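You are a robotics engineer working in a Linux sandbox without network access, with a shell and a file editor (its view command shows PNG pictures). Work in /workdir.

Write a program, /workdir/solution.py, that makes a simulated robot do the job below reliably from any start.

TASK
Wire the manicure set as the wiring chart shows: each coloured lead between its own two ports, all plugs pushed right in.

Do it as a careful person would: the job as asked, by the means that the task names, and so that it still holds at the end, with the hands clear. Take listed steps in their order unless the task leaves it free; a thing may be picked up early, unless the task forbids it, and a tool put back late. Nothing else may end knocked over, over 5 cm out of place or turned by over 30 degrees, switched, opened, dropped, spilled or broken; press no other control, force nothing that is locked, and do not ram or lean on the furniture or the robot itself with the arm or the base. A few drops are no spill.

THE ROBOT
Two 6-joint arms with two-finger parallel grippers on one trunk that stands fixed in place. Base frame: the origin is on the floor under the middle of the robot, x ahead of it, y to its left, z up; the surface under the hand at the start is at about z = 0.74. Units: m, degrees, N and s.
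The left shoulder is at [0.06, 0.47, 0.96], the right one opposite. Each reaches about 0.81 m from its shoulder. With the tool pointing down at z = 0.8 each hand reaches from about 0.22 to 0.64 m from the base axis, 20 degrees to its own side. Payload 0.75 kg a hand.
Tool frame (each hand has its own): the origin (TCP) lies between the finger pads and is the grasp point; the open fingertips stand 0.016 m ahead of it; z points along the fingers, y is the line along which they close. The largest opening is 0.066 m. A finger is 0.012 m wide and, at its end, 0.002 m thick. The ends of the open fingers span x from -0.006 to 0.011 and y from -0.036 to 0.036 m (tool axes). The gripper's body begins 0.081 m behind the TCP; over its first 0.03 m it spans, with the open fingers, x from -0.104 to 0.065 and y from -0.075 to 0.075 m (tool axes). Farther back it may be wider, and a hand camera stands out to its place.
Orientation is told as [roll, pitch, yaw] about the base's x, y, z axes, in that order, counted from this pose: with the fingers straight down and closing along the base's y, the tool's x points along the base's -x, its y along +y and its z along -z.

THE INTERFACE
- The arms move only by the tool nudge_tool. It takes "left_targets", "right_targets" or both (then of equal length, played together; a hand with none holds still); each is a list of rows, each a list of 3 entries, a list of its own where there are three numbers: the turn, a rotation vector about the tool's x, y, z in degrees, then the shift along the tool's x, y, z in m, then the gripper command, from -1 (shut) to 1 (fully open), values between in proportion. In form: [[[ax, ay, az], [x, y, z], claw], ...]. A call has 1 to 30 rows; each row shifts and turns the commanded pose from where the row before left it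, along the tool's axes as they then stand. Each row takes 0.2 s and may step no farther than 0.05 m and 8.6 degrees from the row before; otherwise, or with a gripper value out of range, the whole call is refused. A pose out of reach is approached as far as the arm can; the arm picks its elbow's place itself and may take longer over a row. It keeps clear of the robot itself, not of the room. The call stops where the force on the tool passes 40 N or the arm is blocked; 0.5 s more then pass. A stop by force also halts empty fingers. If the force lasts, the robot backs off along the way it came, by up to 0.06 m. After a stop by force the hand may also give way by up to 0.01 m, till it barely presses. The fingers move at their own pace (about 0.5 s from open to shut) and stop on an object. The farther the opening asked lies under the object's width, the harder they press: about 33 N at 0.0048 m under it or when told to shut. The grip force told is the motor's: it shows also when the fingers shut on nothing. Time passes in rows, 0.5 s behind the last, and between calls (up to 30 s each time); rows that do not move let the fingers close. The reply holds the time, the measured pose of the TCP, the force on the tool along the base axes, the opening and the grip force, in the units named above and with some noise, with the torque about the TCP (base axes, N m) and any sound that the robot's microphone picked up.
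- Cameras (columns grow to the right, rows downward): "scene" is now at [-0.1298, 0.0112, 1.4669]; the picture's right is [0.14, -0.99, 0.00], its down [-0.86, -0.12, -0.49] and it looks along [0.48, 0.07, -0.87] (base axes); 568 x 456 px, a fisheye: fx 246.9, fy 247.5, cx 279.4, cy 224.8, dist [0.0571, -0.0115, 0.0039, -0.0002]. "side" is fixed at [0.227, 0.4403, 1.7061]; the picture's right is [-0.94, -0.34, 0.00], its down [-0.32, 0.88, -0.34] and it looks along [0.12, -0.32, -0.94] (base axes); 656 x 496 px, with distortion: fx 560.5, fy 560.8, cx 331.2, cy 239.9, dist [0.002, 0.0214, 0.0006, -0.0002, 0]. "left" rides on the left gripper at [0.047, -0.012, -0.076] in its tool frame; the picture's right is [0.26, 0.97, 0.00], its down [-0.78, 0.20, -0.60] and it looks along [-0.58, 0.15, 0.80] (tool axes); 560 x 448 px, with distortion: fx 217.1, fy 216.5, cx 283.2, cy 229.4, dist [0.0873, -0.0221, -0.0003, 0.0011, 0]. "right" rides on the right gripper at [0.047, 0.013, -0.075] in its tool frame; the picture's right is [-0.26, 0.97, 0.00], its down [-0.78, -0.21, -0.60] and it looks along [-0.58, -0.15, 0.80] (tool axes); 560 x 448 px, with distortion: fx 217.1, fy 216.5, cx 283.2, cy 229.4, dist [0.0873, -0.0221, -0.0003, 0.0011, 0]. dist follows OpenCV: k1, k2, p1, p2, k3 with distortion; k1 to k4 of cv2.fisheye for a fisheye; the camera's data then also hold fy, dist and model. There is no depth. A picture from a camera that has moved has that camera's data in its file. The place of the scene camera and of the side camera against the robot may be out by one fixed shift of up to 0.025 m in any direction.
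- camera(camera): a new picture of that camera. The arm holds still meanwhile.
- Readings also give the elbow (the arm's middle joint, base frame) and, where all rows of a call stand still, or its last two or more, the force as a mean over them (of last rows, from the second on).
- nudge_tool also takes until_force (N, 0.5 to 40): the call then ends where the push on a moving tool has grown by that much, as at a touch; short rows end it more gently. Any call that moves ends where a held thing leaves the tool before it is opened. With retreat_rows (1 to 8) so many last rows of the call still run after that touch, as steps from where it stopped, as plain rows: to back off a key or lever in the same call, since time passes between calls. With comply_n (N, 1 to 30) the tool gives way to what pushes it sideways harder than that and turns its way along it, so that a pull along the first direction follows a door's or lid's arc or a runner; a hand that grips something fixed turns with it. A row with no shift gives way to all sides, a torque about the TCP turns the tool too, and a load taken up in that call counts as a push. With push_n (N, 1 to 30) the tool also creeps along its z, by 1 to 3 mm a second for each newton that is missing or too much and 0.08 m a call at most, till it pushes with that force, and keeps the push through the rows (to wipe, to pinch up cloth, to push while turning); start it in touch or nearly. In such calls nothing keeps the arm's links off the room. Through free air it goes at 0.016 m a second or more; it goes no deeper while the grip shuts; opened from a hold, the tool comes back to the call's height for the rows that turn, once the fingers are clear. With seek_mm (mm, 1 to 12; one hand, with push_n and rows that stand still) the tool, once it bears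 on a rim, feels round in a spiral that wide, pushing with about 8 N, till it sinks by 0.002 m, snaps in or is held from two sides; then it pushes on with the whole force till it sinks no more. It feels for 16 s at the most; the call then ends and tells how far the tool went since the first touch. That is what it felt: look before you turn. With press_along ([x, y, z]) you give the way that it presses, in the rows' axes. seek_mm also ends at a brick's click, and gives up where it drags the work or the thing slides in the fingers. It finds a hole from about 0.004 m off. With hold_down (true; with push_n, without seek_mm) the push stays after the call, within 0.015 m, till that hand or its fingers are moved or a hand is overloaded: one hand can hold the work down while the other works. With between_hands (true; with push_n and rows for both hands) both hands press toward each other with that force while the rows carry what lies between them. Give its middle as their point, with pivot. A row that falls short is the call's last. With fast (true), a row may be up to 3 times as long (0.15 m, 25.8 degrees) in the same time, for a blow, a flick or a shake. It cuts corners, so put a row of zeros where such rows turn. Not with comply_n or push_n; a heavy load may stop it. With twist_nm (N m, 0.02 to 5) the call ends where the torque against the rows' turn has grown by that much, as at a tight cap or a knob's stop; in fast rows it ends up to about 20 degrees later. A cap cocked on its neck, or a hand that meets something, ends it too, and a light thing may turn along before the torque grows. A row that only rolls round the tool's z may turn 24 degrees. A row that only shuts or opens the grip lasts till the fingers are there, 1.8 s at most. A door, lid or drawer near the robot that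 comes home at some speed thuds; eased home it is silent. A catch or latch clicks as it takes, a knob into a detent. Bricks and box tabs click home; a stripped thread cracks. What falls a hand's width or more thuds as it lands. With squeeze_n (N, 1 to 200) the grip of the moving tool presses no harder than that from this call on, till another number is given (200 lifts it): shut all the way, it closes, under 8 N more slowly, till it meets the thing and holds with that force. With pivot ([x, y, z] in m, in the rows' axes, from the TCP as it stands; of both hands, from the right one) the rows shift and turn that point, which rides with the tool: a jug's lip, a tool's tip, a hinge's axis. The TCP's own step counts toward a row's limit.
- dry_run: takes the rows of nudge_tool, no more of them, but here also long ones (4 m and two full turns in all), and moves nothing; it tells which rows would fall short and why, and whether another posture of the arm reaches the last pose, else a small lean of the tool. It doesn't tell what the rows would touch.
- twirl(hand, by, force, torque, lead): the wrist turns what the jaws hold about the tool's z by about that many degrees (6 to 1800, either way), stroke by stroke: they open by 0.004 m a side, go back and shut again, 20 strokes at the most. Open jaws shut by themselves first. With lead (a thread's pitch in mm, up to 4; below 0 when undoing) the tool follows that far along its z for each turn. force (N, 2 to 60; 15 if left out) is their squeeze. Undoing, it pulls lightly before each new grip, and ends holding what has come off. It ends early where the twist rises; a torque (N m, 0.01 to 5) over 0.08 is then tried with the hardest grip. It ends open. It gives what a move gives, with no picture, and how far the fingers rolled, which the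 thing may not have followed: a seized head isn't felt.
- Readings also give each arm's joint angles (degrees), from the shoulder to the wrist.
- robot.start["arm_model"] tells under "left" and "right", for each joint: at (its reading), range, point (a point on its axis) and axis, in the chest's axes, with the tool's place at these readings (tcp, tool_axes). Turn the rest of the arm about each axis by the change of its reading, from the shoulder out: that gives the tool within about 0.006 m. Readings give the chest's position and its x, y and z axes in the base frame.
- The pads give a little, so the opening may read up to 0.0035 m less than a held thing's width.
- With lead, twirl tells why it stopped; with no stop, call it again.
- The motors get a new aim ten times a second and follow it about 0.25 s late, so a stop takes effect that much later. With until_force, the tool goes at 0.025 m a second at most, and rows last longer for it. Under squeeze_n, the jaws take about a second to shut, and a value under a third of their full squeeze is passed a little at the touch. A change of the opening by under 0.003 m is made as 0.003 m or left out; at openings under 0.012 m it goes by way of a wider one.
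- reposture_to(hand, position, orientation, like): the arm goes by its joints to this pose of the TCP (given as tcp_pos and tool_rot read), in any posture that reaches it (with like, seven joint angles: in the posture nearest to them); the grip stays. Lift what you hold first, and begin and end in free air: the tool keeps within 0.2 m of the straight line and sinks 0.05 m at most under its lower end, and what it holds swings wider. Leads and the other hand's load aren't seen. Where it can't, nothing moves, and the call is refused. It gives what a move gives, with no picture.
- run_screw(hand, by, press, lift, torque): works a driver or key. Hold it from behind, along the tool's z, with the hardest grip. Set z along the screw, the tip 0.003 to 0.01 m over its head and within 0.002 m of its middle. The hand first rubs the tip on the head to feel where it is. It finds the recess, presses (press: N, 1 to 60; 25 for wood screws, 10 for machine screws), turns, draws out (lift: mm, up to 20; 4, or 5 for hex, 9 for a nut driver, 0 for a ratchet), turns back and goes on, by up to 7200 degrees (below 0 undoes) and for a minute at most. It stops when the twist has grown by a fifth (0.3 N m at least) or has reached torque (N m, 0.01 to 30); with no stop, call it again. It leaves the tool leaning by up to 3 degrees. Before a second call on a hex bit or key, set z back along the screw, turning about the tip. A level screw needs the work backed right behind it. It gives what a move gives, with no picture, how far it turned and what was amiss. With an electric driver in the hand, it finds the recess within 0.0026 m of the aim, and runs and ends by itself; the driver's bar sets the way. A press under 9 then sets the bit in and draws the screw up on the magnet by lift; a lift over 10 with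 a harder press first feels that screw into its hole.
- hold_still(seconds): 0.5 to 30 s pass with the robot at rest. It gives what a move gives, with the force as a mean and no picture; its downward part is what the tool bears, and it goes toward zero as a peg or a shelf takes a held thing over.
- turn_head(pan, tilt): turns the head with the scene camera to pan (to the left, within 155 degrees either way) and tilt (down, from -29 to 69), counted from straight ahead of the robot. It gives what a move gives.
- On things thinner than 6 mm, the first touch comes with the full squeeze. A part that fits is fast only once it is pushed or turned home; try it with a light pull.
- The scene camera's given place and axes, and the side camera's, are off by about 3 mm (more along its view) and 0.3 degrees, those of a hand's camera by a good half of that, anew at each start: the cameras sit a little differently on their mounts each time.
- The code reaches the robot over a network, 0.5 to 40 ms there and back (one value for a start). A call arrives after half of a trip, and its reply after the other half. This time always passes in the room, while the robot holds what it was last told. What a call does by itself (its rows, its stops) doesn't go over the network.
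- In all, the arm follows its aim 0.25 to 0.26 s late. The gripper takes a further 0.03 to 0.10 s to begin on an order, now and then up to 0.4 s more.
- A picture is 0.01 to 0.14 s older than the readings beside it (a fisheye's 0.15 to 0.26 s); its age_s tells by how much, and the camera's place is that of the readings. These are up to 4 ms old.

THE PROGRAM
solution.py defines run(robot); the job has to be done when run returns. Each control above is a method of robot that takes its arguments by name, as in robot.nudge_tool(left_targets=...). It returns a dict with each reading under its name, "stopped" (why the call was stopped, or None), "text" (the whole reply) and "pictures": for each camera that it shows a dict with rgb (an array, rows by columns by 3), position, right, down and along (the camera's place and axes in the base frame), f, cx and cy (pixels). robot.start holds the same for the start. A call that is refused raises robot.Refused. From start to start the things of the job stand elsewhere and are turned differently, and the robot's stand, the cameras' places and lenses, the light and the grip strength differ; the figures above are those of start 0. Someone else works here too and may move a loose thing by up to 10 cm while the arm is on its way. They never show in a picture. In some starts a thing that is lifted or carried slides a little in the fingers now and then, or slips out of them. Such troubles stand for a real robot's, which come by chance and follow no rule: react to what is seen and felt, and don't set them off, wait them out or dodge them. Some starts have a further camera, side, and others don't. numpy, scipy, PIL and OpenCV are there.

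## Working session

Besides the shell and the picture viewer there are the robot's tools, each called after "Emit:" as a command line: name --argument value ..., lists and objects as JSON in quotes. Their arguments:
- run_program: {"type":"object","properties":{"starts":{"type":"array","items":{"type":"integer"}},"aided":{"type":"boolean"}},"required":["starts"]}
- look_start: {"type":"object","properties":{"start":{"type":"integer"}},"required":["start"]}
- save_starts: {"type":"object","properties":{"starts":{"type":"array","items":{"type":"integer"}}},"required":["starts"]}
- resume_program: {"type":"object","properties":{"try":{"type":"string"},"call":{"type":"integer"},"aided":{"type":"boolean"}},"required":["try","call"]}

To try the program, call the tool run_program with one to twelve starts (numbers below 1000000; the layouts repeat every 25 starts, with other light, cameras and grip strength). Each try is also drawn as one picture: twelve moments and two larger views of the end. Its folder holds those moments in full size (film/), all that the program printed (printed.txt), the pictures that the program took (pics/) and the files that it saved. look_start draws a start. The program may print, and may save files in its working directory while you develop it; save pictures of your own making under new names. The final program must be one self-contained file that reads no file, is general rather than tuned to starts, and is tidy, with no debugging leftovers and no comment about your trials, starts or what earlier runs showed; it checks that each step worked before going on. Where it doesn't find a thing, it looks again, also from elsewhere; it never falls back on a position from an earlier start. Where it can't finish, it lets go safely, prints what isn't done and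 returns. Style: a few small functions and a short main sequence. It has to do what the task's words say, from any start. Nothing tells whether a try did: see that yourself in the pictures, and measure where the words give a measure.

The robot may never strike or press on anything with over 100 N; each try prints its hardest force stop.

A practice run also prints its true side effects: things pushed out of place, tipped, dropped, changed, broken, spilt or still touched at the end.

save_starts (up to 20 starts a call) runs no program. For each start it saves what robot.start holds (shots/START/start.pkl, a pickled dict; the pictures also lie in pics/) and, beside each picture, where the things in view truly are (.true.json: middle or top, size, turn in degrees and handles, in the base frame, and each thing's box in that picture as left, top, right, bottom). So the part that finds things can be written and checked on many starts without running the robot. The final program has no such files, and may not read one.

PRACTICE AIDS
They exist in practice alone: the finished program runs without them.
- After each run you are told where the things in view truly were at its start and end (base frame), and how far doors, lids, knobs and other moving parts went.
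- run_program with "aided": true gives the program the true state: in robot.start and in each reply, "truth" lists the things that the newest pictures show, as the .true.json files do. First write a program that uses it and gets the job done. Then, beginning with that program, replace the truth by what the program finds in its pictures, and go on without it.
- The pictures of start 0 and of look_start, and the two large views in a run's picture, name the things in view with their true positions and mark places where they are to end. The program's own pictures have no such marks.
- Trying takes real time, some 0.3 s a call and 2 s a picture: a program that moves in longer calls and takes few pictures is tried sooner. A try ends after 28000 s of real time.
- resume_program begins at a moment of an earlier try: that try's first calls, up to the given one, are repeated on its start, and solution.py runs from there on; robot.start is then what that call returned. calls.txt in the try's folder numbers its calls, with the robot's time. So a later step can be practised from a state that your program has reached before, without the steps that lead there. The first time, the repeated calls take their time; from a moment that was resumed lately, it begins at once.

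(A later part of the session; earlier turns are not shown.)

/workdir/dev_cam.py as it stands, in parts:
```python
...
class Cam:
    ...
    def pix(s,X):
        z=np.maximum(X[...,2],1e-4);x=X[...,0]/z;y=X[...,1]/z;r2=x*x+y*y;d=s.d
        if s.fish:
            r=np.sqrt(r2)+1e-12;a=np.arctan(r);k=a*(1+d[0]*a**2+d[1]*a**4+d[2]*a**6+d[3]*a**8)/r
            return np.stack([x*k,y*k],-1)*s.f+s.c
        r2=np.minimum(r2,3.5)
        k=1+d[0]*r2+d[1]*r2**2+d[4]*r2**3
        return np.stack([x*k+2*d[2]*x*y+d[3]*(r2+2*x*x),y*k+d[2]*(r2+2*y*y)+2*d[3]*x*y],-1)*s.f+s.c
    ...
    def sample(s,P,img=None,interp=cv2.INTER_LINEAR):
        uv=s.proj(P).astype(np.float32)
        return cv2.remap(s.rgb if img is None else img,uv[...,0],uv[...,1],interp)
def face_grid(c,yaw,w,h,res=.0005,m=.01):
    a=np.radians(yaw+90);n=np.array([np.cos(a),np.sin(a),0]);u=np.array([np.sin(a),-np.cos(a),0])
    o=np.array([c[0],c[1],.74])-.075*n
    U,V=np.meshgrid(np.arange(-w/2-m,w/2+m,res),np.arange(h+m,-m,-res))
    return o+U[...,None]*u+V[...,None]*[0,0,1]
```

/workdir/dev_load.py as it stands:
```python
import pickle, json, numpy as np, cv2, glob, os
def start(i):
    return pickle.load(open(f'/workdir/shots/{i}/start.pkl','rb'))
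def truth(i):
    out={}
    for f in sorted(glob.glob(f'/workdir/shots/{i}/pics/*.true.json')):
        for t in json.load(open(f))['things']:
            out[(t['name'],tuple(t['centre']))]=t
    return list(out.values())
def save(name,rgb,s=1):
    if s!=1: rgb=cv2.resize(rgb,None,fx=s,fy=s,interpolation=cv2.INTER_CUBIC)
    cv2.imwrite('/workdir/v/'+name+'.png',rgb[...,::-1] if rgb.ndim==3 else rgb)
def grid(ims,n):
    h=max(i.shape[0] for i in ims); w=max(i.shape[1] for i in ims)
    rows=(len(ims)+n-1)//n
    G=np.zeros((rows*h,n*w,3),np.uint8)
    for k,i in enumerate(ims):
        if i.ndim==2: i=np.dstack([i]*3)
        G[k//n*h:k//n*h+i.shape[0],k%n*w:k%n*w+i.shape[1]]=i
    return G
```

Emit:
run_program --starts '[0,7,14]' --aided true

```text
start 0: the program ran to its end; ended at 52 s after 53 calls; force stops 0; side effects: none; picture: runs/007_start0/film.png
truly, at the start (base frame, m): yellow lead middle [0.272, 0.302, 0.742]; yellow plug middle [0.393, 0.478, 0.747], turned -87.0 degrees; yellow plug middle [0.41, 0.139, 0.747], turned -87.0 degrees; blue lead middle [0.311, 0.393, 0.743]; blue plug middle [0.425, 0.401, 0.747], turned -124.0 degrees; blue plug middle [0.348, 0.285, 0.747], turned -124.0 degrees; green lead middle [0.311, 0.019, 0.743]; green plug middle [0.417, 0.061, 0.747], turned -97.0 degrees; green plug middle [0.402, -0.048, 0.747], turned -97.0 degrees; red lead middle [0.284, -0.07, 0.744]; red plug middle [0.371, 0.008, 0.747], turned -75.0 degrees; red plug middle [0.389, -0.104, 0.747], turned -75.0 degrees; drill control middle [0.534, -0.078, 0.79], turned -89.0 degrees; power hub middle [0.545, 0.121, 0.783], turned -90.0 degrees; dust extractor middle [0.554, 0.336, 0.784], turned -89.0 degrees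; handpiece dock middle [0.53, -0.226, 0.848], turned -86.0 degrees
truly, at the end (base frame, m): yellow lead middle [0.272, 0.302, 0.742]; yellow plug middle [0.393, 0.478, 0.747], turned -87.0 degrees; yellow plug middle [0.41, 0.139, 0.747], turned -87.0 degrees; blue lead middle [0.311, 0.393, 0.743]; blue plug middle [0.425, 0.401, 0.747], turned -124.0 degrees; blue plug middle [0.348, 0.285, 0.747], turned -124.0 degrees; green lead middle [0.311, 0.019, 0.743]; green plug middle [0.417, 0.061, 0.747], turned -97.0 degrees; green plug middle [0.402, -0.048, 0.747], turned -97.0 degrees; red lead middle [0.284, -0.07, 0.744]; red plug middle [0.371, 0.008, 0.747], turned -75.0 degrees; red plug middle [0.389, -0.104, 0.747], turned -75.0 degrees; handpiece dock middle [0.53, -0.226, 0.848], turned -86.0 degrees; dust extractor middle [0.554, 0.336, 0.784], turned -89.0 degrees; power hub middle [0.545, 0.121, 0.783], turned -90.0 degrees; drill control middle [0.534, -0.078, 0.79], turned -89.0 degrees

start 7: the program ran to its end; ended at 66 s after 73 calls; force stops 0; side effects: none; picture: runs/007_start7/film.png
truly, at the start (base frame, m): yellow lead middle [0.33, 0.311, 0.742]; yellow plug middle [0.431, 0.499, 0.747], turned -81.0 degrees; yellow plug middle [0.483, 0.163, 0.747], turned -81.0 degrees; blue lead middle [0.38, 0.339, 0.743]; blue plug middle [0.491, 0.367, 0.747], turned -113.0 degrees; blue plug middle [0.435, 0.239, 0.747], turned -113.0 degrees; green lead middle [0.405, 0.055, 0.743]; green plug middle [0.508, 0.102, 0.747], turned -94.0 degrees; green plug middle [0.5, -0.008, 0.747], turned -94.0 degrees; red lead middle [0.397, -0.132, 0.743]; red plug middle [0.503, -0.09, 0.747], turned -97.0 degrees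; red plug middle [0.489, -0.199, 0.747], turned -97.0 degrees; dust extractor middle [0.639, 0.37, 0.784], turned -93.0 degrees; nail lamp middle [0.614, 0.583, 0.816], turned -92.0 degrees; drill control middle [0.632, -0.036, 0.79], turned -85.0 degrees; power hub middle [0.634, 0.157, 0.783], turned -91.0 degrees
truly, at the end (base frame, m): yellow lead middle [0.33, 0.311, 0.742]; yellow plug middle [0.431, 0.499, 0.747], turned -81.0 degrees; yellow plug middle [0.483, 0.163, 0.747], turned -81.0 degrees; blue lead middle [0.38, 0.339, 0.743]; blue plug middle [0.491, 0.367, 0.747], turned -113.0 degrees; blue plug middle [0.435, 0.239, 0.747], turned -113.0 degrees; green lead middle [0.405, 0.055, 0.743]; green plug middle [0.508, 0.102, 0.747], turned -94.0 degrees; green plug middle [0.5, -0.008, 0.747], turned -94.0 degrees; red lead middle [0.397, -0.132, 0.743]; red plug middle [0.503, -0.09, 0.747], turned -97.0 degrees; red plug middle [0.489, -0.199, 0.747], turned -97.0 degrees; dust extractor middle [0.639, 0.37, 0.784], turned -93.0 degrees; power hub middle [0.634, 0.157, 0.783], turned -91.0 degrees; handpiece dock middle [0.641, -0.193, 0.848], turned -92.0 degrees; nail lamp middle [0.614, 0.583, 0.816], turned -92.0 degrees

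start 14: the program ran to its end; ended at 66 s after 71 calls; force stops 1, the hardest at 40 N; side effects: none; picture: runs/007_start14/film.png
truly, at the start (base frame, m): yellow lead middle [0.314, 0.357, 0.742]; yellow plug middle [0.443, 0.526, 0.747], turned -90.0 degrees; yellow plug middle [0.442, 0.186, 0.747], turned -90.0 degrees; blue lead middle [0.252, 0.275, 0.743]; blue plug middle [0.341, 0.346, 0.747], turned -90.0 degrees; blue plug middle [0.343, 0.206, 0.747], turned -88.0 degrees; green lead middle [0.297, 0.038, 0.743]; green plug middle [0.385, 0.109, 0.747], turned -80.0 degrees; green plug middle [0.404, 0.001, 0.747], turned -80.0 degrees; red lead middle [0.312, -0.178, 0.743]; red plug middle [0.409, -0.12, 0.747], turned -88.0 degrees; red plug middle [0.412, -0.23, 0.747], turned -88.0 degrees; dust extractor middle [0.605, 0.325, 0.784], turned -90.0 degrees; power hub middle [0.573, 0.122, 0.783], turned -86.0 degrees; drill control middle [0.576, -0.085, 0.79], turned -91.0 degrees; nail lamp middle [0.583, 0.533, 0.816], turned -95.0 degrees
truly, at the end (base frame, m): yellow lead middle [0.314, 0.357, 0.742]; yellow plug middle [0.443, 0.526, 0.747], turned -90.0 degrees; yellow plug middle [0.442, 0.186, 0.747], turned -90.0 degrees; blue lead middle [0.252, 0.275, 0.743]; blue plug middle [0.341, 0.346, 0.747], turned -90.0 degrees; blue plug middle [0.343, 0.206, 0.747], turned -88.0 degrees; green lead middle [0.297, 0.038, 0.743]; green plug middle [0.385, 0.109, 0.747], turned -80.0 degrees; green plug middle [0.404, 0.001, 0.747], turned -80.0 degrees; red lead middle [0.312, -0.178, 0.743]; red plug middle [0.409, -0.12, 0.747], turned -88.0 degrees; red plug middle [0.412, -0.23, 0.747], turned -88.0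 degrees; handpiece dock middle [0.586, -0.221, 0.848], turned -92.0 degrees; dust extractor middle [0.605, 0.325, 0.784], turned -90.0 degrees; power hub middle [0.573, 0.122, 0.783], turned -86.0 degrees; drill control middle [0.576, -0.085, 0.79], turned -91.0 degrees
t: 17.0
left_tcp_pos: [0.3478, 0.5997, 1.0498]
left_tool_rot: [-0.7, -0.2, 0.0]
left_contact_force: [-1.1, -1.8, -0.9]
left_wrist_torque: [0.17, -0.24, 0.06]
left_opening: 0.066
left_gripper_force: 0.1
left_joint angles: [-24.7, -8.2, 0.0, 101.2, 0.7, 87.1, -24.7]
left_elbow: [0.075, 0.477, 1.2649]
right_tcp_pos: [0.4235, 0.0758, 0.7838]
right_tool_rot: [13.8, -12.7, 4.5]
right_contact_force: [-14.1, -21.8, -0.3]
right_wrist_torque: [0.34, -0.14, 0.02]
right_opening: 0.066
right_gripper_force: 0.0
right_joint angles: [56.7, 65.4, 0.0, 35.7, -1.5, 60.3, 51.1]
right_elbow: [0.2229, -0.2209, 1.031]
right joints allow a turn about the tool's z of: [120.0, -220.0]
chest position: [0.0001, 0.0, 0.9599]
chest axes: [[1.0, 0.0, 0.0], [0.0, 1.0, 0.0], [0.0, 0.0, 1.0]]
head pan, tilt: [8.0, 50.0]
stops so far: 1, the hardest at 40 N
stopped in row 5 (right hand): the force on the tool passed its limit at 40 N (the readings are from after the stop); the commanded pose is now the measured one
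t: 21.1
left_tcp_pos: [0.3477, 0.5998, 1.0499]
left_tool_rot: [-0.7, -0.2, 0.0]
left_contact_force: [-0.3, -1.2, -0.9]
left_wrist_torque: [0.17, -0.17, 0.05]
left_opening: 0.066
left_gripper_force: 0.0
left_joint angles: [-24.7, -8.2, 0.0, 101.1, 0.7, 87.2, -24.7]
left_elbow: [0.075, 0.477, 1.2649]
right_tcp_pos: [0.4156, 0.1243, 0.803]
right_tool_rot: [24.5, -12.8, -11.2]
right_contact_force: [-7.6, -15.2, 2.6]
right_wrist_torque: [-0.09, 0.15, 0.06]
right_opening: 0.066
right_gripper_force: 0.2
right_joint angles: [60.1, 69.9, 0.0, 25.1, -3.9, 57.7, 69.7]
right_elbow: [0.2111, -0.208, 1.0069]
right hand out of reach, approached as far as the arm can: row 3 (row 3: joint 2 at its end (1 is at the shoulder); short by 0.004 m and 2.0 degrees)
right joints allow a turn about the tool's z of: [100.0, -240.0]
chest position: [0.0001, 0.0, 0.9599]
chest axes: [[1.0, 0.0, 0.0], [0.0, 1.0, 0.0], [0.0, 0.0, 1.0]]
head pan, tilt: [8.0, 50.0]
stops so far: 1, the hardest at 40 N
```

View /workdir/v/g1.png

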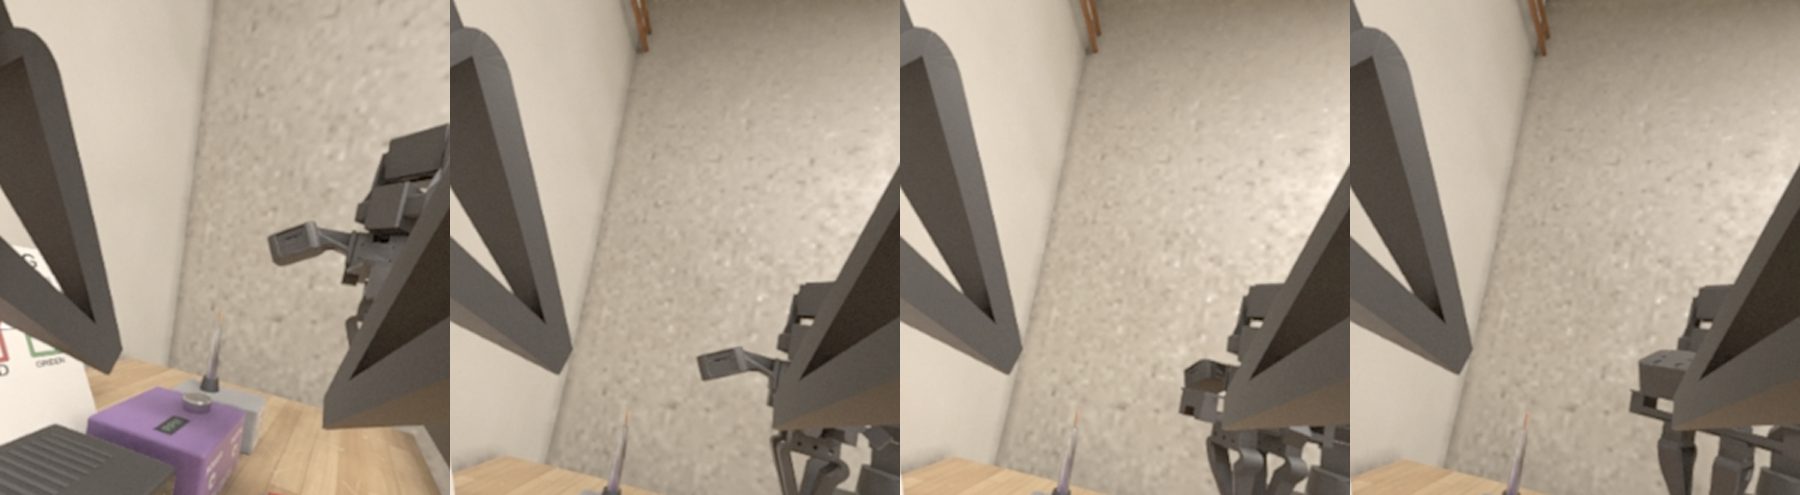

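```bash
cd /workdir; cat > dev_tmpl.py <<'E'
from dev_load import *
from dev_cam import *
from scipy.optimize import least_squares
W={'nail lamp':.19,'dust extractor':.17,'power hub':.19,'drill control':.15,'handpiece dock':.08}
views={n:[] for n in W}
for d in sorted(glob.glob('runs/00[67]*')):
    L,D=pickle.load(open(d+'/log.pkl','rb'))
    for h in('left','right'):
        P=[(r['tag'],r['pictures'][h]) for r in L if h in r['pictures'] and r['tag'] in W]
        if len(P)<5: continue
        mx=np.percentile(np.array([p['rgb'].max(2) for _,p in P]),90,axis=0)
        fm=cv2.morphologyEx((mx<62).astype(np.uint8),cv2.MORPH_OPEN,np.ones((5,5)))
        fm=cv2.dilate(cv2.morphologyEx(fm,cv2.MORPH_CLOSE,np.ones((9,9))),np.ones((9,9)))
        for n,p in P: views[n].append(dict(p=p,free=1-fm,c=D[n]['centre'],yaw=D[n]['yaw'],run=d,h=h))
pickle.dump(views,open('views.pkl','wb'))
ims=[]
for n in W:
    print(n,len(views[n]))
    for v in views[n][::max(1,len(views[n])//8)][:8]:
        c=Cam(v['p']);G=face_grid(v['c'],v['yaw'],W[n],.09,.001)
        ims.append(c.sample(G)//(2-c.sample(G,v['free'],cv2.INTER_NEAREST))[...,None])
save('g1',grid(ims,8))
E
python3 dev_tmpl.py
```

```text
nail lamp 27
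dust extractor 27
power hub 61
drill control 27
handpiece dock 27
```

View /workdir/v/g1.png

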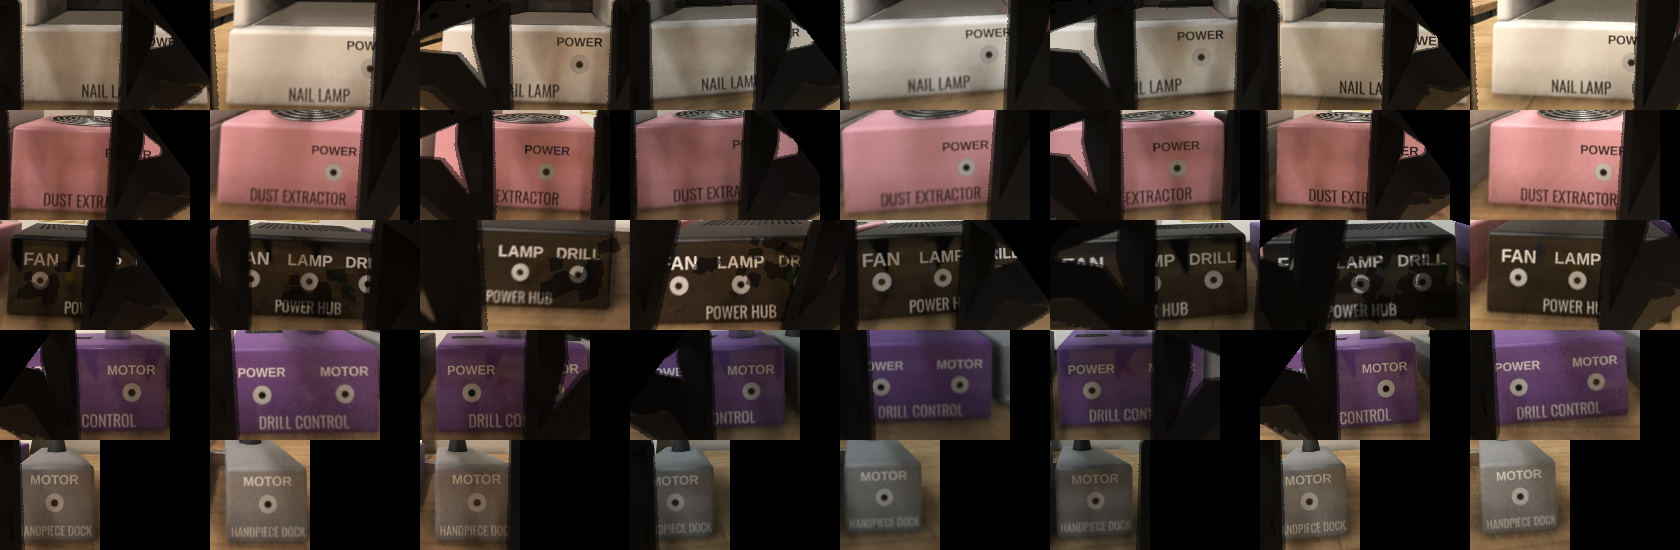

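```bash
cd /workdir; cat > dev_tmpl.py <<'E'
from dev_load import *
from dev_cam import *
from scipy.optimize import least_squares
np.set_printoptions(precision=2,suppress=True,linewidth=200)
W={'nail lamp':.19,'dust extractor':.17,'power hub':.19,'drill control':.15,'handpiece dock':.08}
views={n:[] for n in W};FM={}
for d in sorted(glob.glob('runs/00[67]*')):
    L,D=pickle.load(open(d+'/log.pkl','rb'))
    for h in('left','right'):
        P=[(r['tag'],r['pictures'][h]) for r in L if h in r['pictures'] and r['tag'] in W]
        key=(d.split('_')[1],h)
        if key not in FM:
            mx=np.percentile(np.array([p['rgb'].max(2) for _,p in P]),90,axis=0)
            fm=cv2.morphologyEx((mx<62).astype(np.uint8),cv2.MORPH_OPEN,np.ones((5,5)))
            FM[key]=cv2.dilate(cv2.morphologyEx(fm,cv2.MORPH_CLOSE,np.ones((9,9))),np.ones((9,9)))
        for n,p in P: views[n].append(dict(p=p,free=1-FM[key],c=D[n]['centre'],yaw=D[n]['yaw'],run=d,h=h))
RES=.0005
def grid_uv(n):
    w=W[n]/2-.003
    return np.meshgrid(np.arange(-w,w+1e-6,RES),np.arange(.074,.001,-RES))
def face_pose(v):
    a=np.radians(v['yaw']+90);n=np.array([np.cos(a),np.sin(a),0]);u=np.array([np.sin(a),-np.cos(a),0])
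    return np.array([*v['c'][:2],.74])-.075*n,np.array([u,[0,0,1],-n]).T
def feat(g,m,s1=1,s2=10):
    m=m.astype(np.float32);b=lambda x,s:cv2.GaussianBlur(x*m,(0,0),s)/(cv2.GaussianBlur(m,(0,0),s)+1e-4)
    lo=b(g,s2); return (b(g,s1)-lo)/(lo+15)*m
def view(v,U,V,s1=1):
    c=v['cam'];X=v['t']+U[...,None]*v['R'][:,0]+V[...,None]*v['R'][:,1]
    uv=c.pix(X).astype(np.float32)
    g=cv2.remap(v['g'],uv[...,0],uv[...,1],cv2.INTER_CUBIC);m=cv2.remap(v['free'],uv[...,0],uv[...,1],cv2.INTER_NEAREST)>0
    return g,m,X
def align(v,U,V,T,Wt,s1,it=8):
    Tb=cv2.GaussianBlur(T,(0,0),s1) if s1>1 else T
    gu=np.gradient(Tb,axis=1)/RES;gv=-np.gradient(Tb,axis=0)/RES
    for _ in range(it):
        g,m,X=view(v,U,V);F=feat(g,m,s1);m=cv2.erode(m.astype(np.uint8),np.ones((5,5)))>0;m&=Wt
        if m.sum()<2000: return 0
        Y=X[m]@v['R'];P=np.c_[U[m],V[m],0*U[m]]
        G=np.c_[gu[m],gv[m],-(gu[m]*Y[:,0]+gv[m]*Y[:,1])/Y[:,2]]
        a=(F[m]*Tb[m]).sum()/(Tb[m]**2).sum()
        J=-np.c_[G,np.cross(P,G)];r=F[m]/a-Tb[m]
        H=J.T@J;d=np.linalg.solve(H+np.diag([1,1,1,.01,.01,.01])*1e-5*H[0,0],J.T@r)
        v['t']=v['t']+v['R']@d[:3];v['R']=v['R']@Rot.from_rotvec(d[3:]).as_matrix()
    v['H']=H
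    return np.corrcoef(F[m],Tb[m])[0,1]
out={}
for n in W:
    U,V=grid_uv(n);vs=views[n]
    for v in vs:
        c=v['cam']=Cam(v['p']);o,R=face_pose(v);v['t0']=v['t']=c.R.T@(o-c.t);v['R0']=v['R']=c.R.T@R;v['g']=c.rgb[...,1].astype(np.float32)
    ref=max([v for v in vs if 'start0' in v['run']],key=lambda v:(view(v,U,V)[1]*(abs(U-{'nail lamp':.02}.get(n,0))<.07)).sum()/(1+.0*v['t'][2]))
    g,m,_=view(ref,U,V);T=feat(g,m);Wt=m
    for rnd in range(7):
        S=0;N=0
        for v in vs:
            if rnd<2 and v.get('s',0)<.75:
                v['t'],v['R']=v['t0'],v['R0']
                k=40;Ub,Vb=np.meshgrid(U[0,0]+RES*np.arange(-k,U.shape[1]+k),V[0,0]-RES*np.arange(-k,U.shape[0]+k))
                g,m,_=view(v,Ub,Vb);sc=cv2.matchTemplate(np.clip(feat(g,m,2),-.5,.5),cv2.GaussianBlur(T,(0,0),2),cv2.TM_CCORR);j,i=np.unravel_index(sc.argmax(),sc.shape)
                v['t']=v['t']+v['R']@[(i-k)*RES,-(j-k)*RES,0]
                for s1 in(4,2.5): align(v,U,V,T,Wt,s1)
            try: v['s']=align(v,U,V,T,Wt,1,6)
            except Exception as e: v['s']=0
            if v['s']>.7:
                g,m,X=view(v,U,V);F=feat(g,m,.5);e=(cv2.erode(m.astype(np.uint8),np.ones((5,5)))>0)
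                a=(F*T)[e&Wt].sum()/(T**2)[e&Wt].sum();w=e*(0.15/np.linalg.norm(X,axis=2))**4*v['s']**8
                S=S+F/a*w;N=N+w
        T0=(S/(N+1e-6)).astype(np.float32);Wt=N>0;T=cv2.GaussianBlur(T0,(0,0),.8)
    print(n,np.array([v['s'] for v in vs]))
    out[n]=(U,V,T0,Wt)
for vs in views.values():
    for v in vs: v.pop('cam')
pickle.dump((out,views),open('tmpl.pkl','wb'))
save('g1',grid([cv2.resize(np.clip(128+T/abs(T).max()*200,0,255).astype(np.uint8),None,fx=2,fy=2) for U,V,T,Wt in out.values()],2))
E
time python3 dev_tmpl.py
```

```text
nail lamp [0.95 0.92 0.93 0.95 0.97 0.98 0.98 0.87 0.94 0.96 0.96 0.94 0.94 0.96 0.95 0.98 0.96 0.93 0.97 0.97 0.95 0.96 0.97 0.98 0.98 0.94 0.96]
dust extractor [0.96 0.94 0.97 0.97 0.98 0.96 0.96 0.94 0.91 0.95 0.97 0.92 0.95 0.97 0.97 0.96 0.93 0.91 0.85 0.87 0.96 0.98 0.98 0.97 0.97 0.96 0.94]
power hub [0.95 0.98 0.99 0.98 0.99 0.98 0.96 0.98 0.98 0.97 0.98 0.98 0.95 0.96 0.95 0.94 0.97 0.97 0.97 0.98 0.97 0.98 0.97 0.95 0.96 0.98 0.97 0.98 0.98 0.96 0.98 0.97 0.96 0.98 0.98 0.81 0.97 0.94 0.97
 0.77 0.97 0.97 0.98 0.97 0.98 0.97 0.91 0.76 0.97 0.98 0.98 0.96 0.96 0.98 0.99 0.98 0.99 0.97 0.95 0.96 0.97]
drill control [0.98 0.99 0.99 0.98 0.99 0.98 0.95 0.96 0.95 0.99 0.97 0.97 0.96 0.98 0.98 0.95 0.95 0.91 0.97 0.99 0.97 0.98 0.99 0.98 0.95 0.93 0.95]
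handpiece dock [0.98 0.93 0.97 0.93 0.96 0.96 0.93 0.96 0.91 0.98 0.97 0.98 0.95 0.93 0.96 0.93 0.95 0.94 0.98 0.95 0.98 0.95 0.96 0.96 0.91 0.97 0.93]
real	1m17.767s
user	1m16.792s
sys	0m1.176s
```

View /workdir/v/g1.png

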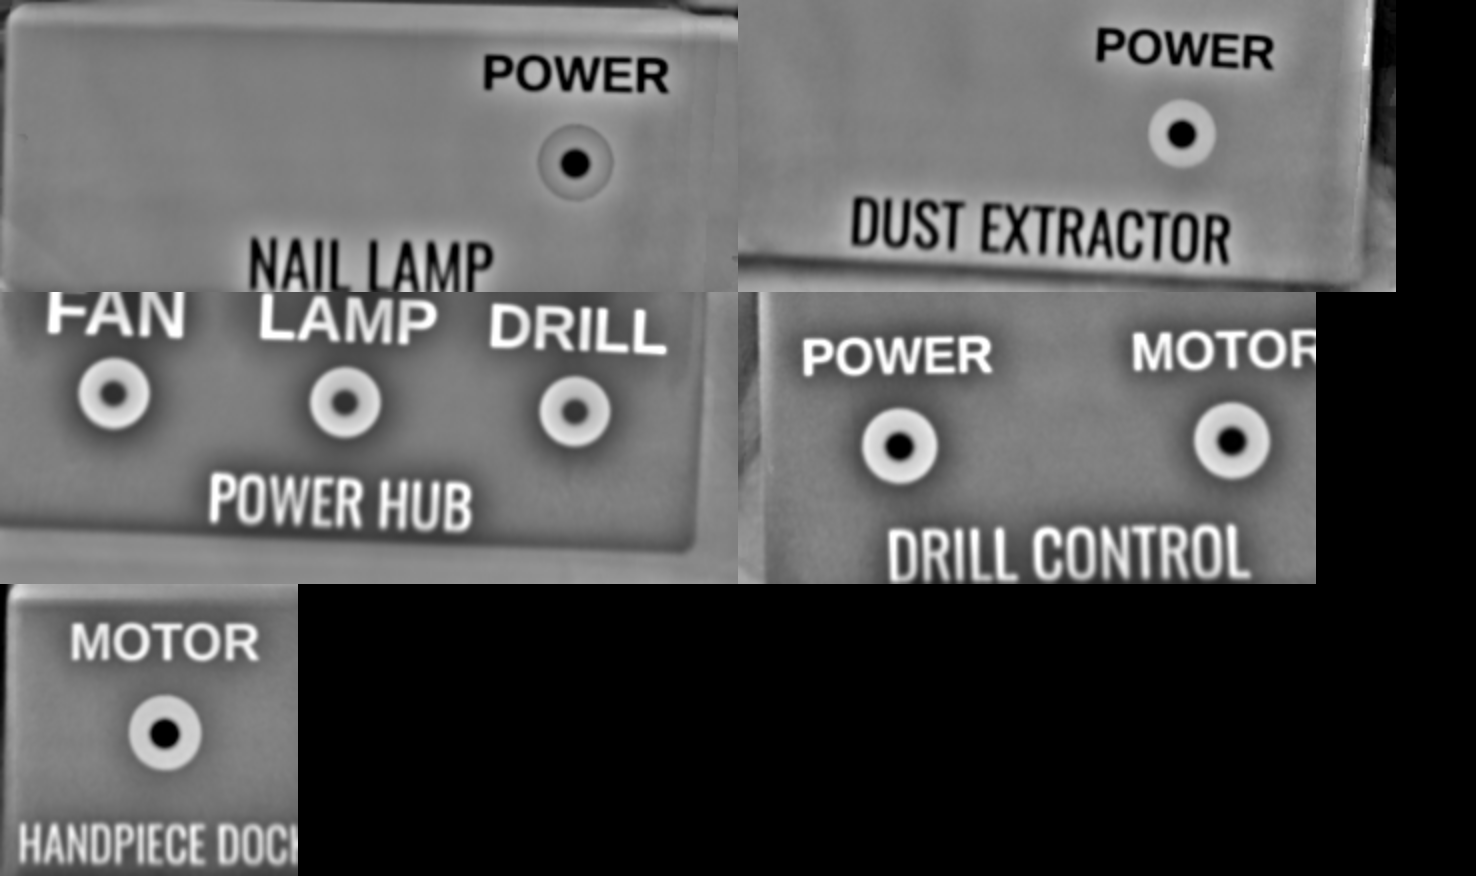

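```bash
cd /workdir; cat > dev_tmpl2.py <<'E'
src=open('dev_tmpl.py').read()
exec(src[:src.index('views={n')]+src[src.index('RES=.0005'):src.index('out={}')])
out,views=pickle.load(open('tmpl.pkl','rb'))
res={}
for n in W:
    U,V,T0,Wt=out[n];T=cv2.GaussianBlur(T0,(0,0),.8);vs=[v for v in views[n] if v['s']>.93]
    gu=np.gradient(T,axis=1)/RES;gv=-np.gradient(T,axis=0)/RES
    ink=cv2.dilate((np.hypot(gu,gv)>.25*np.hypot(gu,gv).max()).astype(np.uint8),np.ones((5,5)))>0
    obs=[]
    for v in vs:
        v['cam']=Cam(v['p']);h=np.zeros(8)
        def warp(h,U,V): 
            w=1+h[6]*U+h[7]*V; return (U+h[0]+h[1]*U+h[2]*V)/w,(V+h[3]+h[4]*U+h[5]*V)/w
        for _ in range(5):
            g,m,X=view(v,*warp(h,U,V));F=feat(g,m);m=(cv2.erode(m.astype(np.uint8),np.ones((7,7)))>0)&Wt&ink
            a=(F[m]*T[m]).sum()/(T[m]**2).sum();u,w_,a1,a2=U[m],V[m],gu[m],gv[m];k=-(a1*u+a2*w_)
            J=np.c_[a1,a1*u,a1*w_,a2,a2*u,a2*w_,k*u,k*w_];h-=np.linalg.lstsq(J,F[m]/a-T[m],rcond=None)[0]
        idx=np.random.RandomState(0).choice(m.sum(),40);X=view(v,*warp(h,U,V))[2][m][idx]
        obs.append((np.c_[U[m],V[m]][idx],X[:,:2]/X[:,2:]))
    def corr(c,P):
        w=1+c[2]*P[:,0]+c[3]*(P[:,1]-.04); return np.c_[P[:,0]+c[0]*(P[:,1]-.04),(P[:,1]-.04)*(1+c[1])]/w[:,None]+[0,.04]
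    def pnp(P,x,v):
        ok,r,t=cv2.solvePnP(np.c_[P,0*P[:,0]],x,np.eye(3),None,cv2.Rodrigues(v['R'])[0],v['t'].reshape(3,1).copy(),True);R=cv2.Rodrigues(r)[0]
        X=np.c_[P,0*P[:,0]]@R.T+t.ravel();return R,t.ravel(),(X[:,:2]/X[:,2:]-x).ravel()*217
    f=lambda c:np.concatenate([pnp(corr(c,P),x,v)[2] for (P,x),v in zip(obs,vs)])
    s=least_squares(f,np.zeros(4),x_scale=[1,1,10,10],diff_step=None,jac=lambda c:np.array([(f(c+e*1e-3)-f(c-e*1e-3))/2e-3 for e in np.eye(4)]).T,loss='soft_l1',f_scale=.05,max_nfev=8)
    for (P,x),v in zip(obs,vs): v['R'],v['t'],_=pnp(corr(s.x,P),x,v)
    def render(U,V):
        S=N=0
        for v in vs:
            g,m,X=view(v,U,V);F=feat(g,m,.5,16);e=(cv2.erode(m.astype(np.uint8),np.ones((5,5)))>0);w=e*(0.15/np.linalg.norm(X,axis=2))**4
            S=S+F*w;N=N+w
        return (S/(N+1e-6)).astype(np.float32)
    # scale from read camera motion
    num=den=0
    for key in {(v['run'],v['h']) for v in vs}:
        g=[v for v in vs if (v['run'],v['h'])==key]
        a=np.array([-v['R'].T@v['t'] for v in g]);b=np.array([-v['R0'].T@v['t0'] for v in g]);a-=a.mean(0);b-=b.mean(0);num+=(b*b).sum();den+=(a*a).sum()
    print(n,s.x,np.std(f(0*s.x)),np.std(s.fun),'scale',np.sqrt(num/den))
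    U,V=np.meshgrid(np.arange(-.12,.12,RES),np.arange(.10,-.02,-RES))
    for v in vs: v['sc']=np.sqrt(num/den)
    res[n]=(U,V,render(U,V))
    for v in vs:v.pop('cam')
    views[n]=vs
pickle.dump((res,views),open('tmpl2.pkl','wb'))
save('g1',grid([cv2.resize(np.clip(128+T/abs(T).max()*200,0,255).astype(np.uint8),None,fx=1.5,fy=1.5) for U,V,T in res.values()],2))
E
time python3 dev_tmpl2.py
```

```text
nail lamp [ 0.   -0.01  0.14 -0.22] 0.13997021424042422 0.10943300377828905 scale 0.9806529108669845
dust extractor [-0.   -0.01 -0.02 -0.11] 0.03290533831037008 0.02240472464687008 scale 1.018890515820277
power hub [-0.    0.01 -0.05  0.05] 0.040038101273459144 0.019968844447460936 scale 1.0389611731868593
drill control [ 0.01 -0.01  0.09 -0.08] 0.057168602156956495 0.03417215503572075 scale 0.9702697232833641
handpiece dock [ 0.   -0.04 -0.05 -0.58] 0.12844745082589404 0.09099662128337817 scale 0.9586788912328376
real	0m13.290s
user	0m18.348s
sys	0m0.984s
```

View /workdir/v/g1.png

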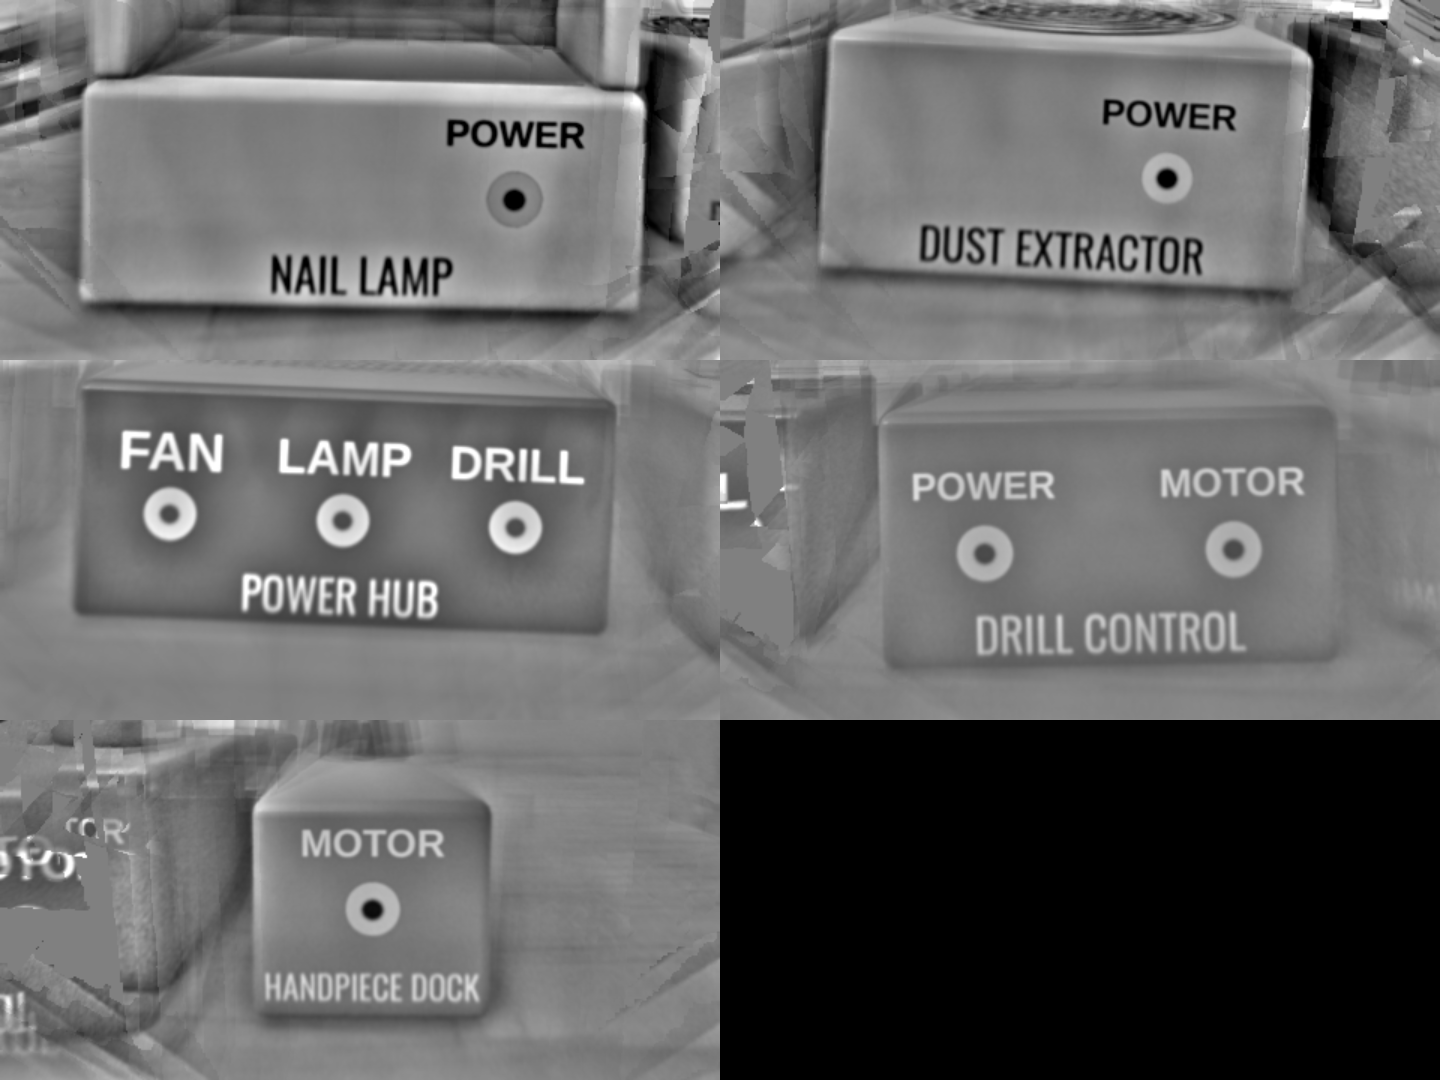

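```bash
cd /workdir; cat > dev_fit.py <<'E'
from dev_load import *
from dev_cam import *
from scipy.optimize import least_squares, minimize
np.set_printoptions(precision=2,suppress=True,linewidth=200)
res,views=pickle.load(open('tmpl2.pkl','rb'))
# similarity from picked points (display px, 3 px/mm)
PK={'nail lamp':([(514,199)],[50],.975,((271,293),(453,296))),'dust extractor':([(447,178)],[35],1.04,((200,262),(482,275))),'power hub':([(170,154),(515,167)],[-60,60],1.04,None),'drill control':([(265,193),(513,189)],[-40,40],.964,None),'handpiece dock':([(373,189)],[0],.98,((266,281),(479,282)))}
RES=.0005;out={}
for n,(pts,us,sc,base) in PK.items():
    U,V,T=res[n];P=np.array([[U[0,0]+(x+.5)/1.5*RES-RES/2,V[0,0]-((y+.5)/1.5*RES-RES/2)] for x,y in pts])
    if base is None: d=P[1]-P[0];sc=(us[1]-us[0])/1e3/np.linalg.norm(d)
    else: d=np.subtract(base[1],base[0])*[1,-1]
    a=np.arctan2(d[1],d[0]);Rz=Rot.from_euler('z',a).as_matrix()
    o=np.r_[P[0],0]-Rz@[us[0]/1e3,.036,0]/sc
    for v in views[n]: v['t']=(v['t']+v['R']@o)*sc;v['R']=v['R']@Rz
    Un,Vn=np.meshgrid(np.arange(-.1,.1001,RES),np.arange(.08,-.0001,-RES));Q=np.stack([Un,Vn,0*Un],-1)@Rz.T/sc+o
    out[n]=cv2.remap(T,((Q[...,0]-U[0,0])/RES).astype(np.float32),((V[0,0]-Q[...,1])/RES).astype(np.float32),cv2.INTER_CUBIC)
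pickle.dump((out,views),open('tmpl3.pkl','wb'))
for n,T in out.items():
    sg=-1 if n in('nail lamp','dust extractor') else 1
    for v0,v1 in((.047,.069),(.001,.021)):
        r0,r1=int((.08-v1)/RES),int((.08-v0)/RES);w={'nail lamp':.08,'dust extractor':.07,'power hub':.088,'drill control':.07,'handpiece dock':.037}[n]
        c0,c1=int((.1-w)/RES),int((.1+w)/RES);A=cv2.resize(sg*T[r0:r1,c0:c1],None,fx=5,fy=5,interpolation=cv2.INTER_CUBIC)
        B=(A>(np.percentile(A,99.5)+np.percentile(A,25))/2).astype(np.uint8)
        k,l,st,ce=cv2.connectedComponentsWithStats(B);st=[s for s in st[1:] if s[3]>70 and s[2]<200]
        st=sorted(st,key=lambda s:s[0])
        print(n,' '.join('%.1f:%.1f'%((s[0]-2.5)/10+c0/2-100,(s[0]+s[2]-2.5)/10+c0/2-100) for s in st),'| v',np.median([80-r0/2-(s[1]+s[3]-2.5)/10 for s in st]).round(1),[round(float(s[3])/10,1) for s in st])
E
python3 dev_fit.py
```

```text
nail lamp 28.0:34.8 35.8:43.9 44.9:55.8 56.9:63.4 64.8:72.1 | v 53.0 [8.3, 8.4, 8.1, 8.2, 8.3]
nail lamp -28.2:-22.2 -20.5:-14.5 -12.8:-11.0 -9.0:-4.8 0.5:4.5 6.2:12.2 14.2:22.0 24.0:30.2 | v 4.6 [11.9, 11.9, 11.9, 12.1, 12.0, 11.9, 11.8, 12.0]
dust extractor 11.8:18.8 20.0:28.3 29.3:40.6 41.8:48.6 50.1:57.4 | v 53.8 [8.5, 8.7, 8.5, 8.5, 8.4]
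dust extractor -49.2:-43.0 -41.4:-34.8 -33.2:-27.2 -26.2:-21.0 -15.8:-11.2 -10.0:-3.8 -2.7:2.5 4.0:10.2 11.8:18.0 19.3:25.8 27.0:32.3 33.4:40.2 42.1:48.2 | v 3.6 [12.2, 12.2, 12.3, 12.2, 12.2, 12.1, 12.1, 12.1, 12.0, 12.2, 12.2, 12.5, 12.2]
power hub -77.7:-68.2 -67.7:-56.4 -54.0:-43.0 -22.7:-14.0 -12.8:-2.7 -0.5:11.0 13.3:22.7 37.3:47.1 48.9:58.3 60.7:62.9 64.9:73.1 74.7:83.2 | v 52.0 [13.0, 12.7, 12.9, 11.8, 11.4, 11.3, 11.5, 11.3, 10.9, 10.9, 11.1, 11.4]
power hub -34.0:-27.3 -26.8:-20.0 -18.5:-8.8 -7.2:-2.5 -1.0:5.2 10.2:17.0 18.7:25.5 27.0:33.8 | v 3.9 [12.7, 12.4, 11.8, 12.2, 12.2, 12.1, 12.3, 12.6]
drill control -63.0:-56.0 -55.0:-46.5 -45.6:-34.5 -33.2:-26.5 -25.2:-17.5 17.2:26.0 27.5:36.2 36.9:44.2 44.8:53.6 55.2:62.9 | v 53.4 [8.8, 8.9, 8.5, 8.5, 8.7, 8.8, 9.0, 8.7, 9.0, 8.9]
drill control -43.1:-36.6 -35.0:-28.8 -27.2:-25.5 -23.5:-18.8 -17.5:-12.5 -8.2:-1.5 -0.2:6.5 8.2:14.5 15.7:21.2 22.5:28.7 30.1:36.8 38.3:43.2 | v 3.6 [12.4, 12.1, 12.1, 12.4, 12.5, 12.5, 12.4, 11.8, 12.1, 12.2, 12.4, 12.5]
handpiece dock -37.2:-35.7 -23.2:-14.2 -13.0:-4.2 -3.5:4.0 4.5:13.3 14.8:22.8 | v 53.2 [17.1, 8.7, 8.9, 8.7, 8.9, 8.7]
handpiece dock -35.3:-30.2 -29.2:-24.5 -23.7:-19.0 -18.0:-13.3 -12.2:-7.8 -6.8:-5.3 -4.2:-1.2 0.0:5.0 5.8:9.2 12.8:17.5 18.5:23.5 24.2:29.2 29.9:34.6 | v 6.2 [8.7, 8.7, 8.5, 8.9, 8.7, 8.6, 8.8, 8.9, 9.1, 9.0, 8.9, 9.1, 9.0]
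```

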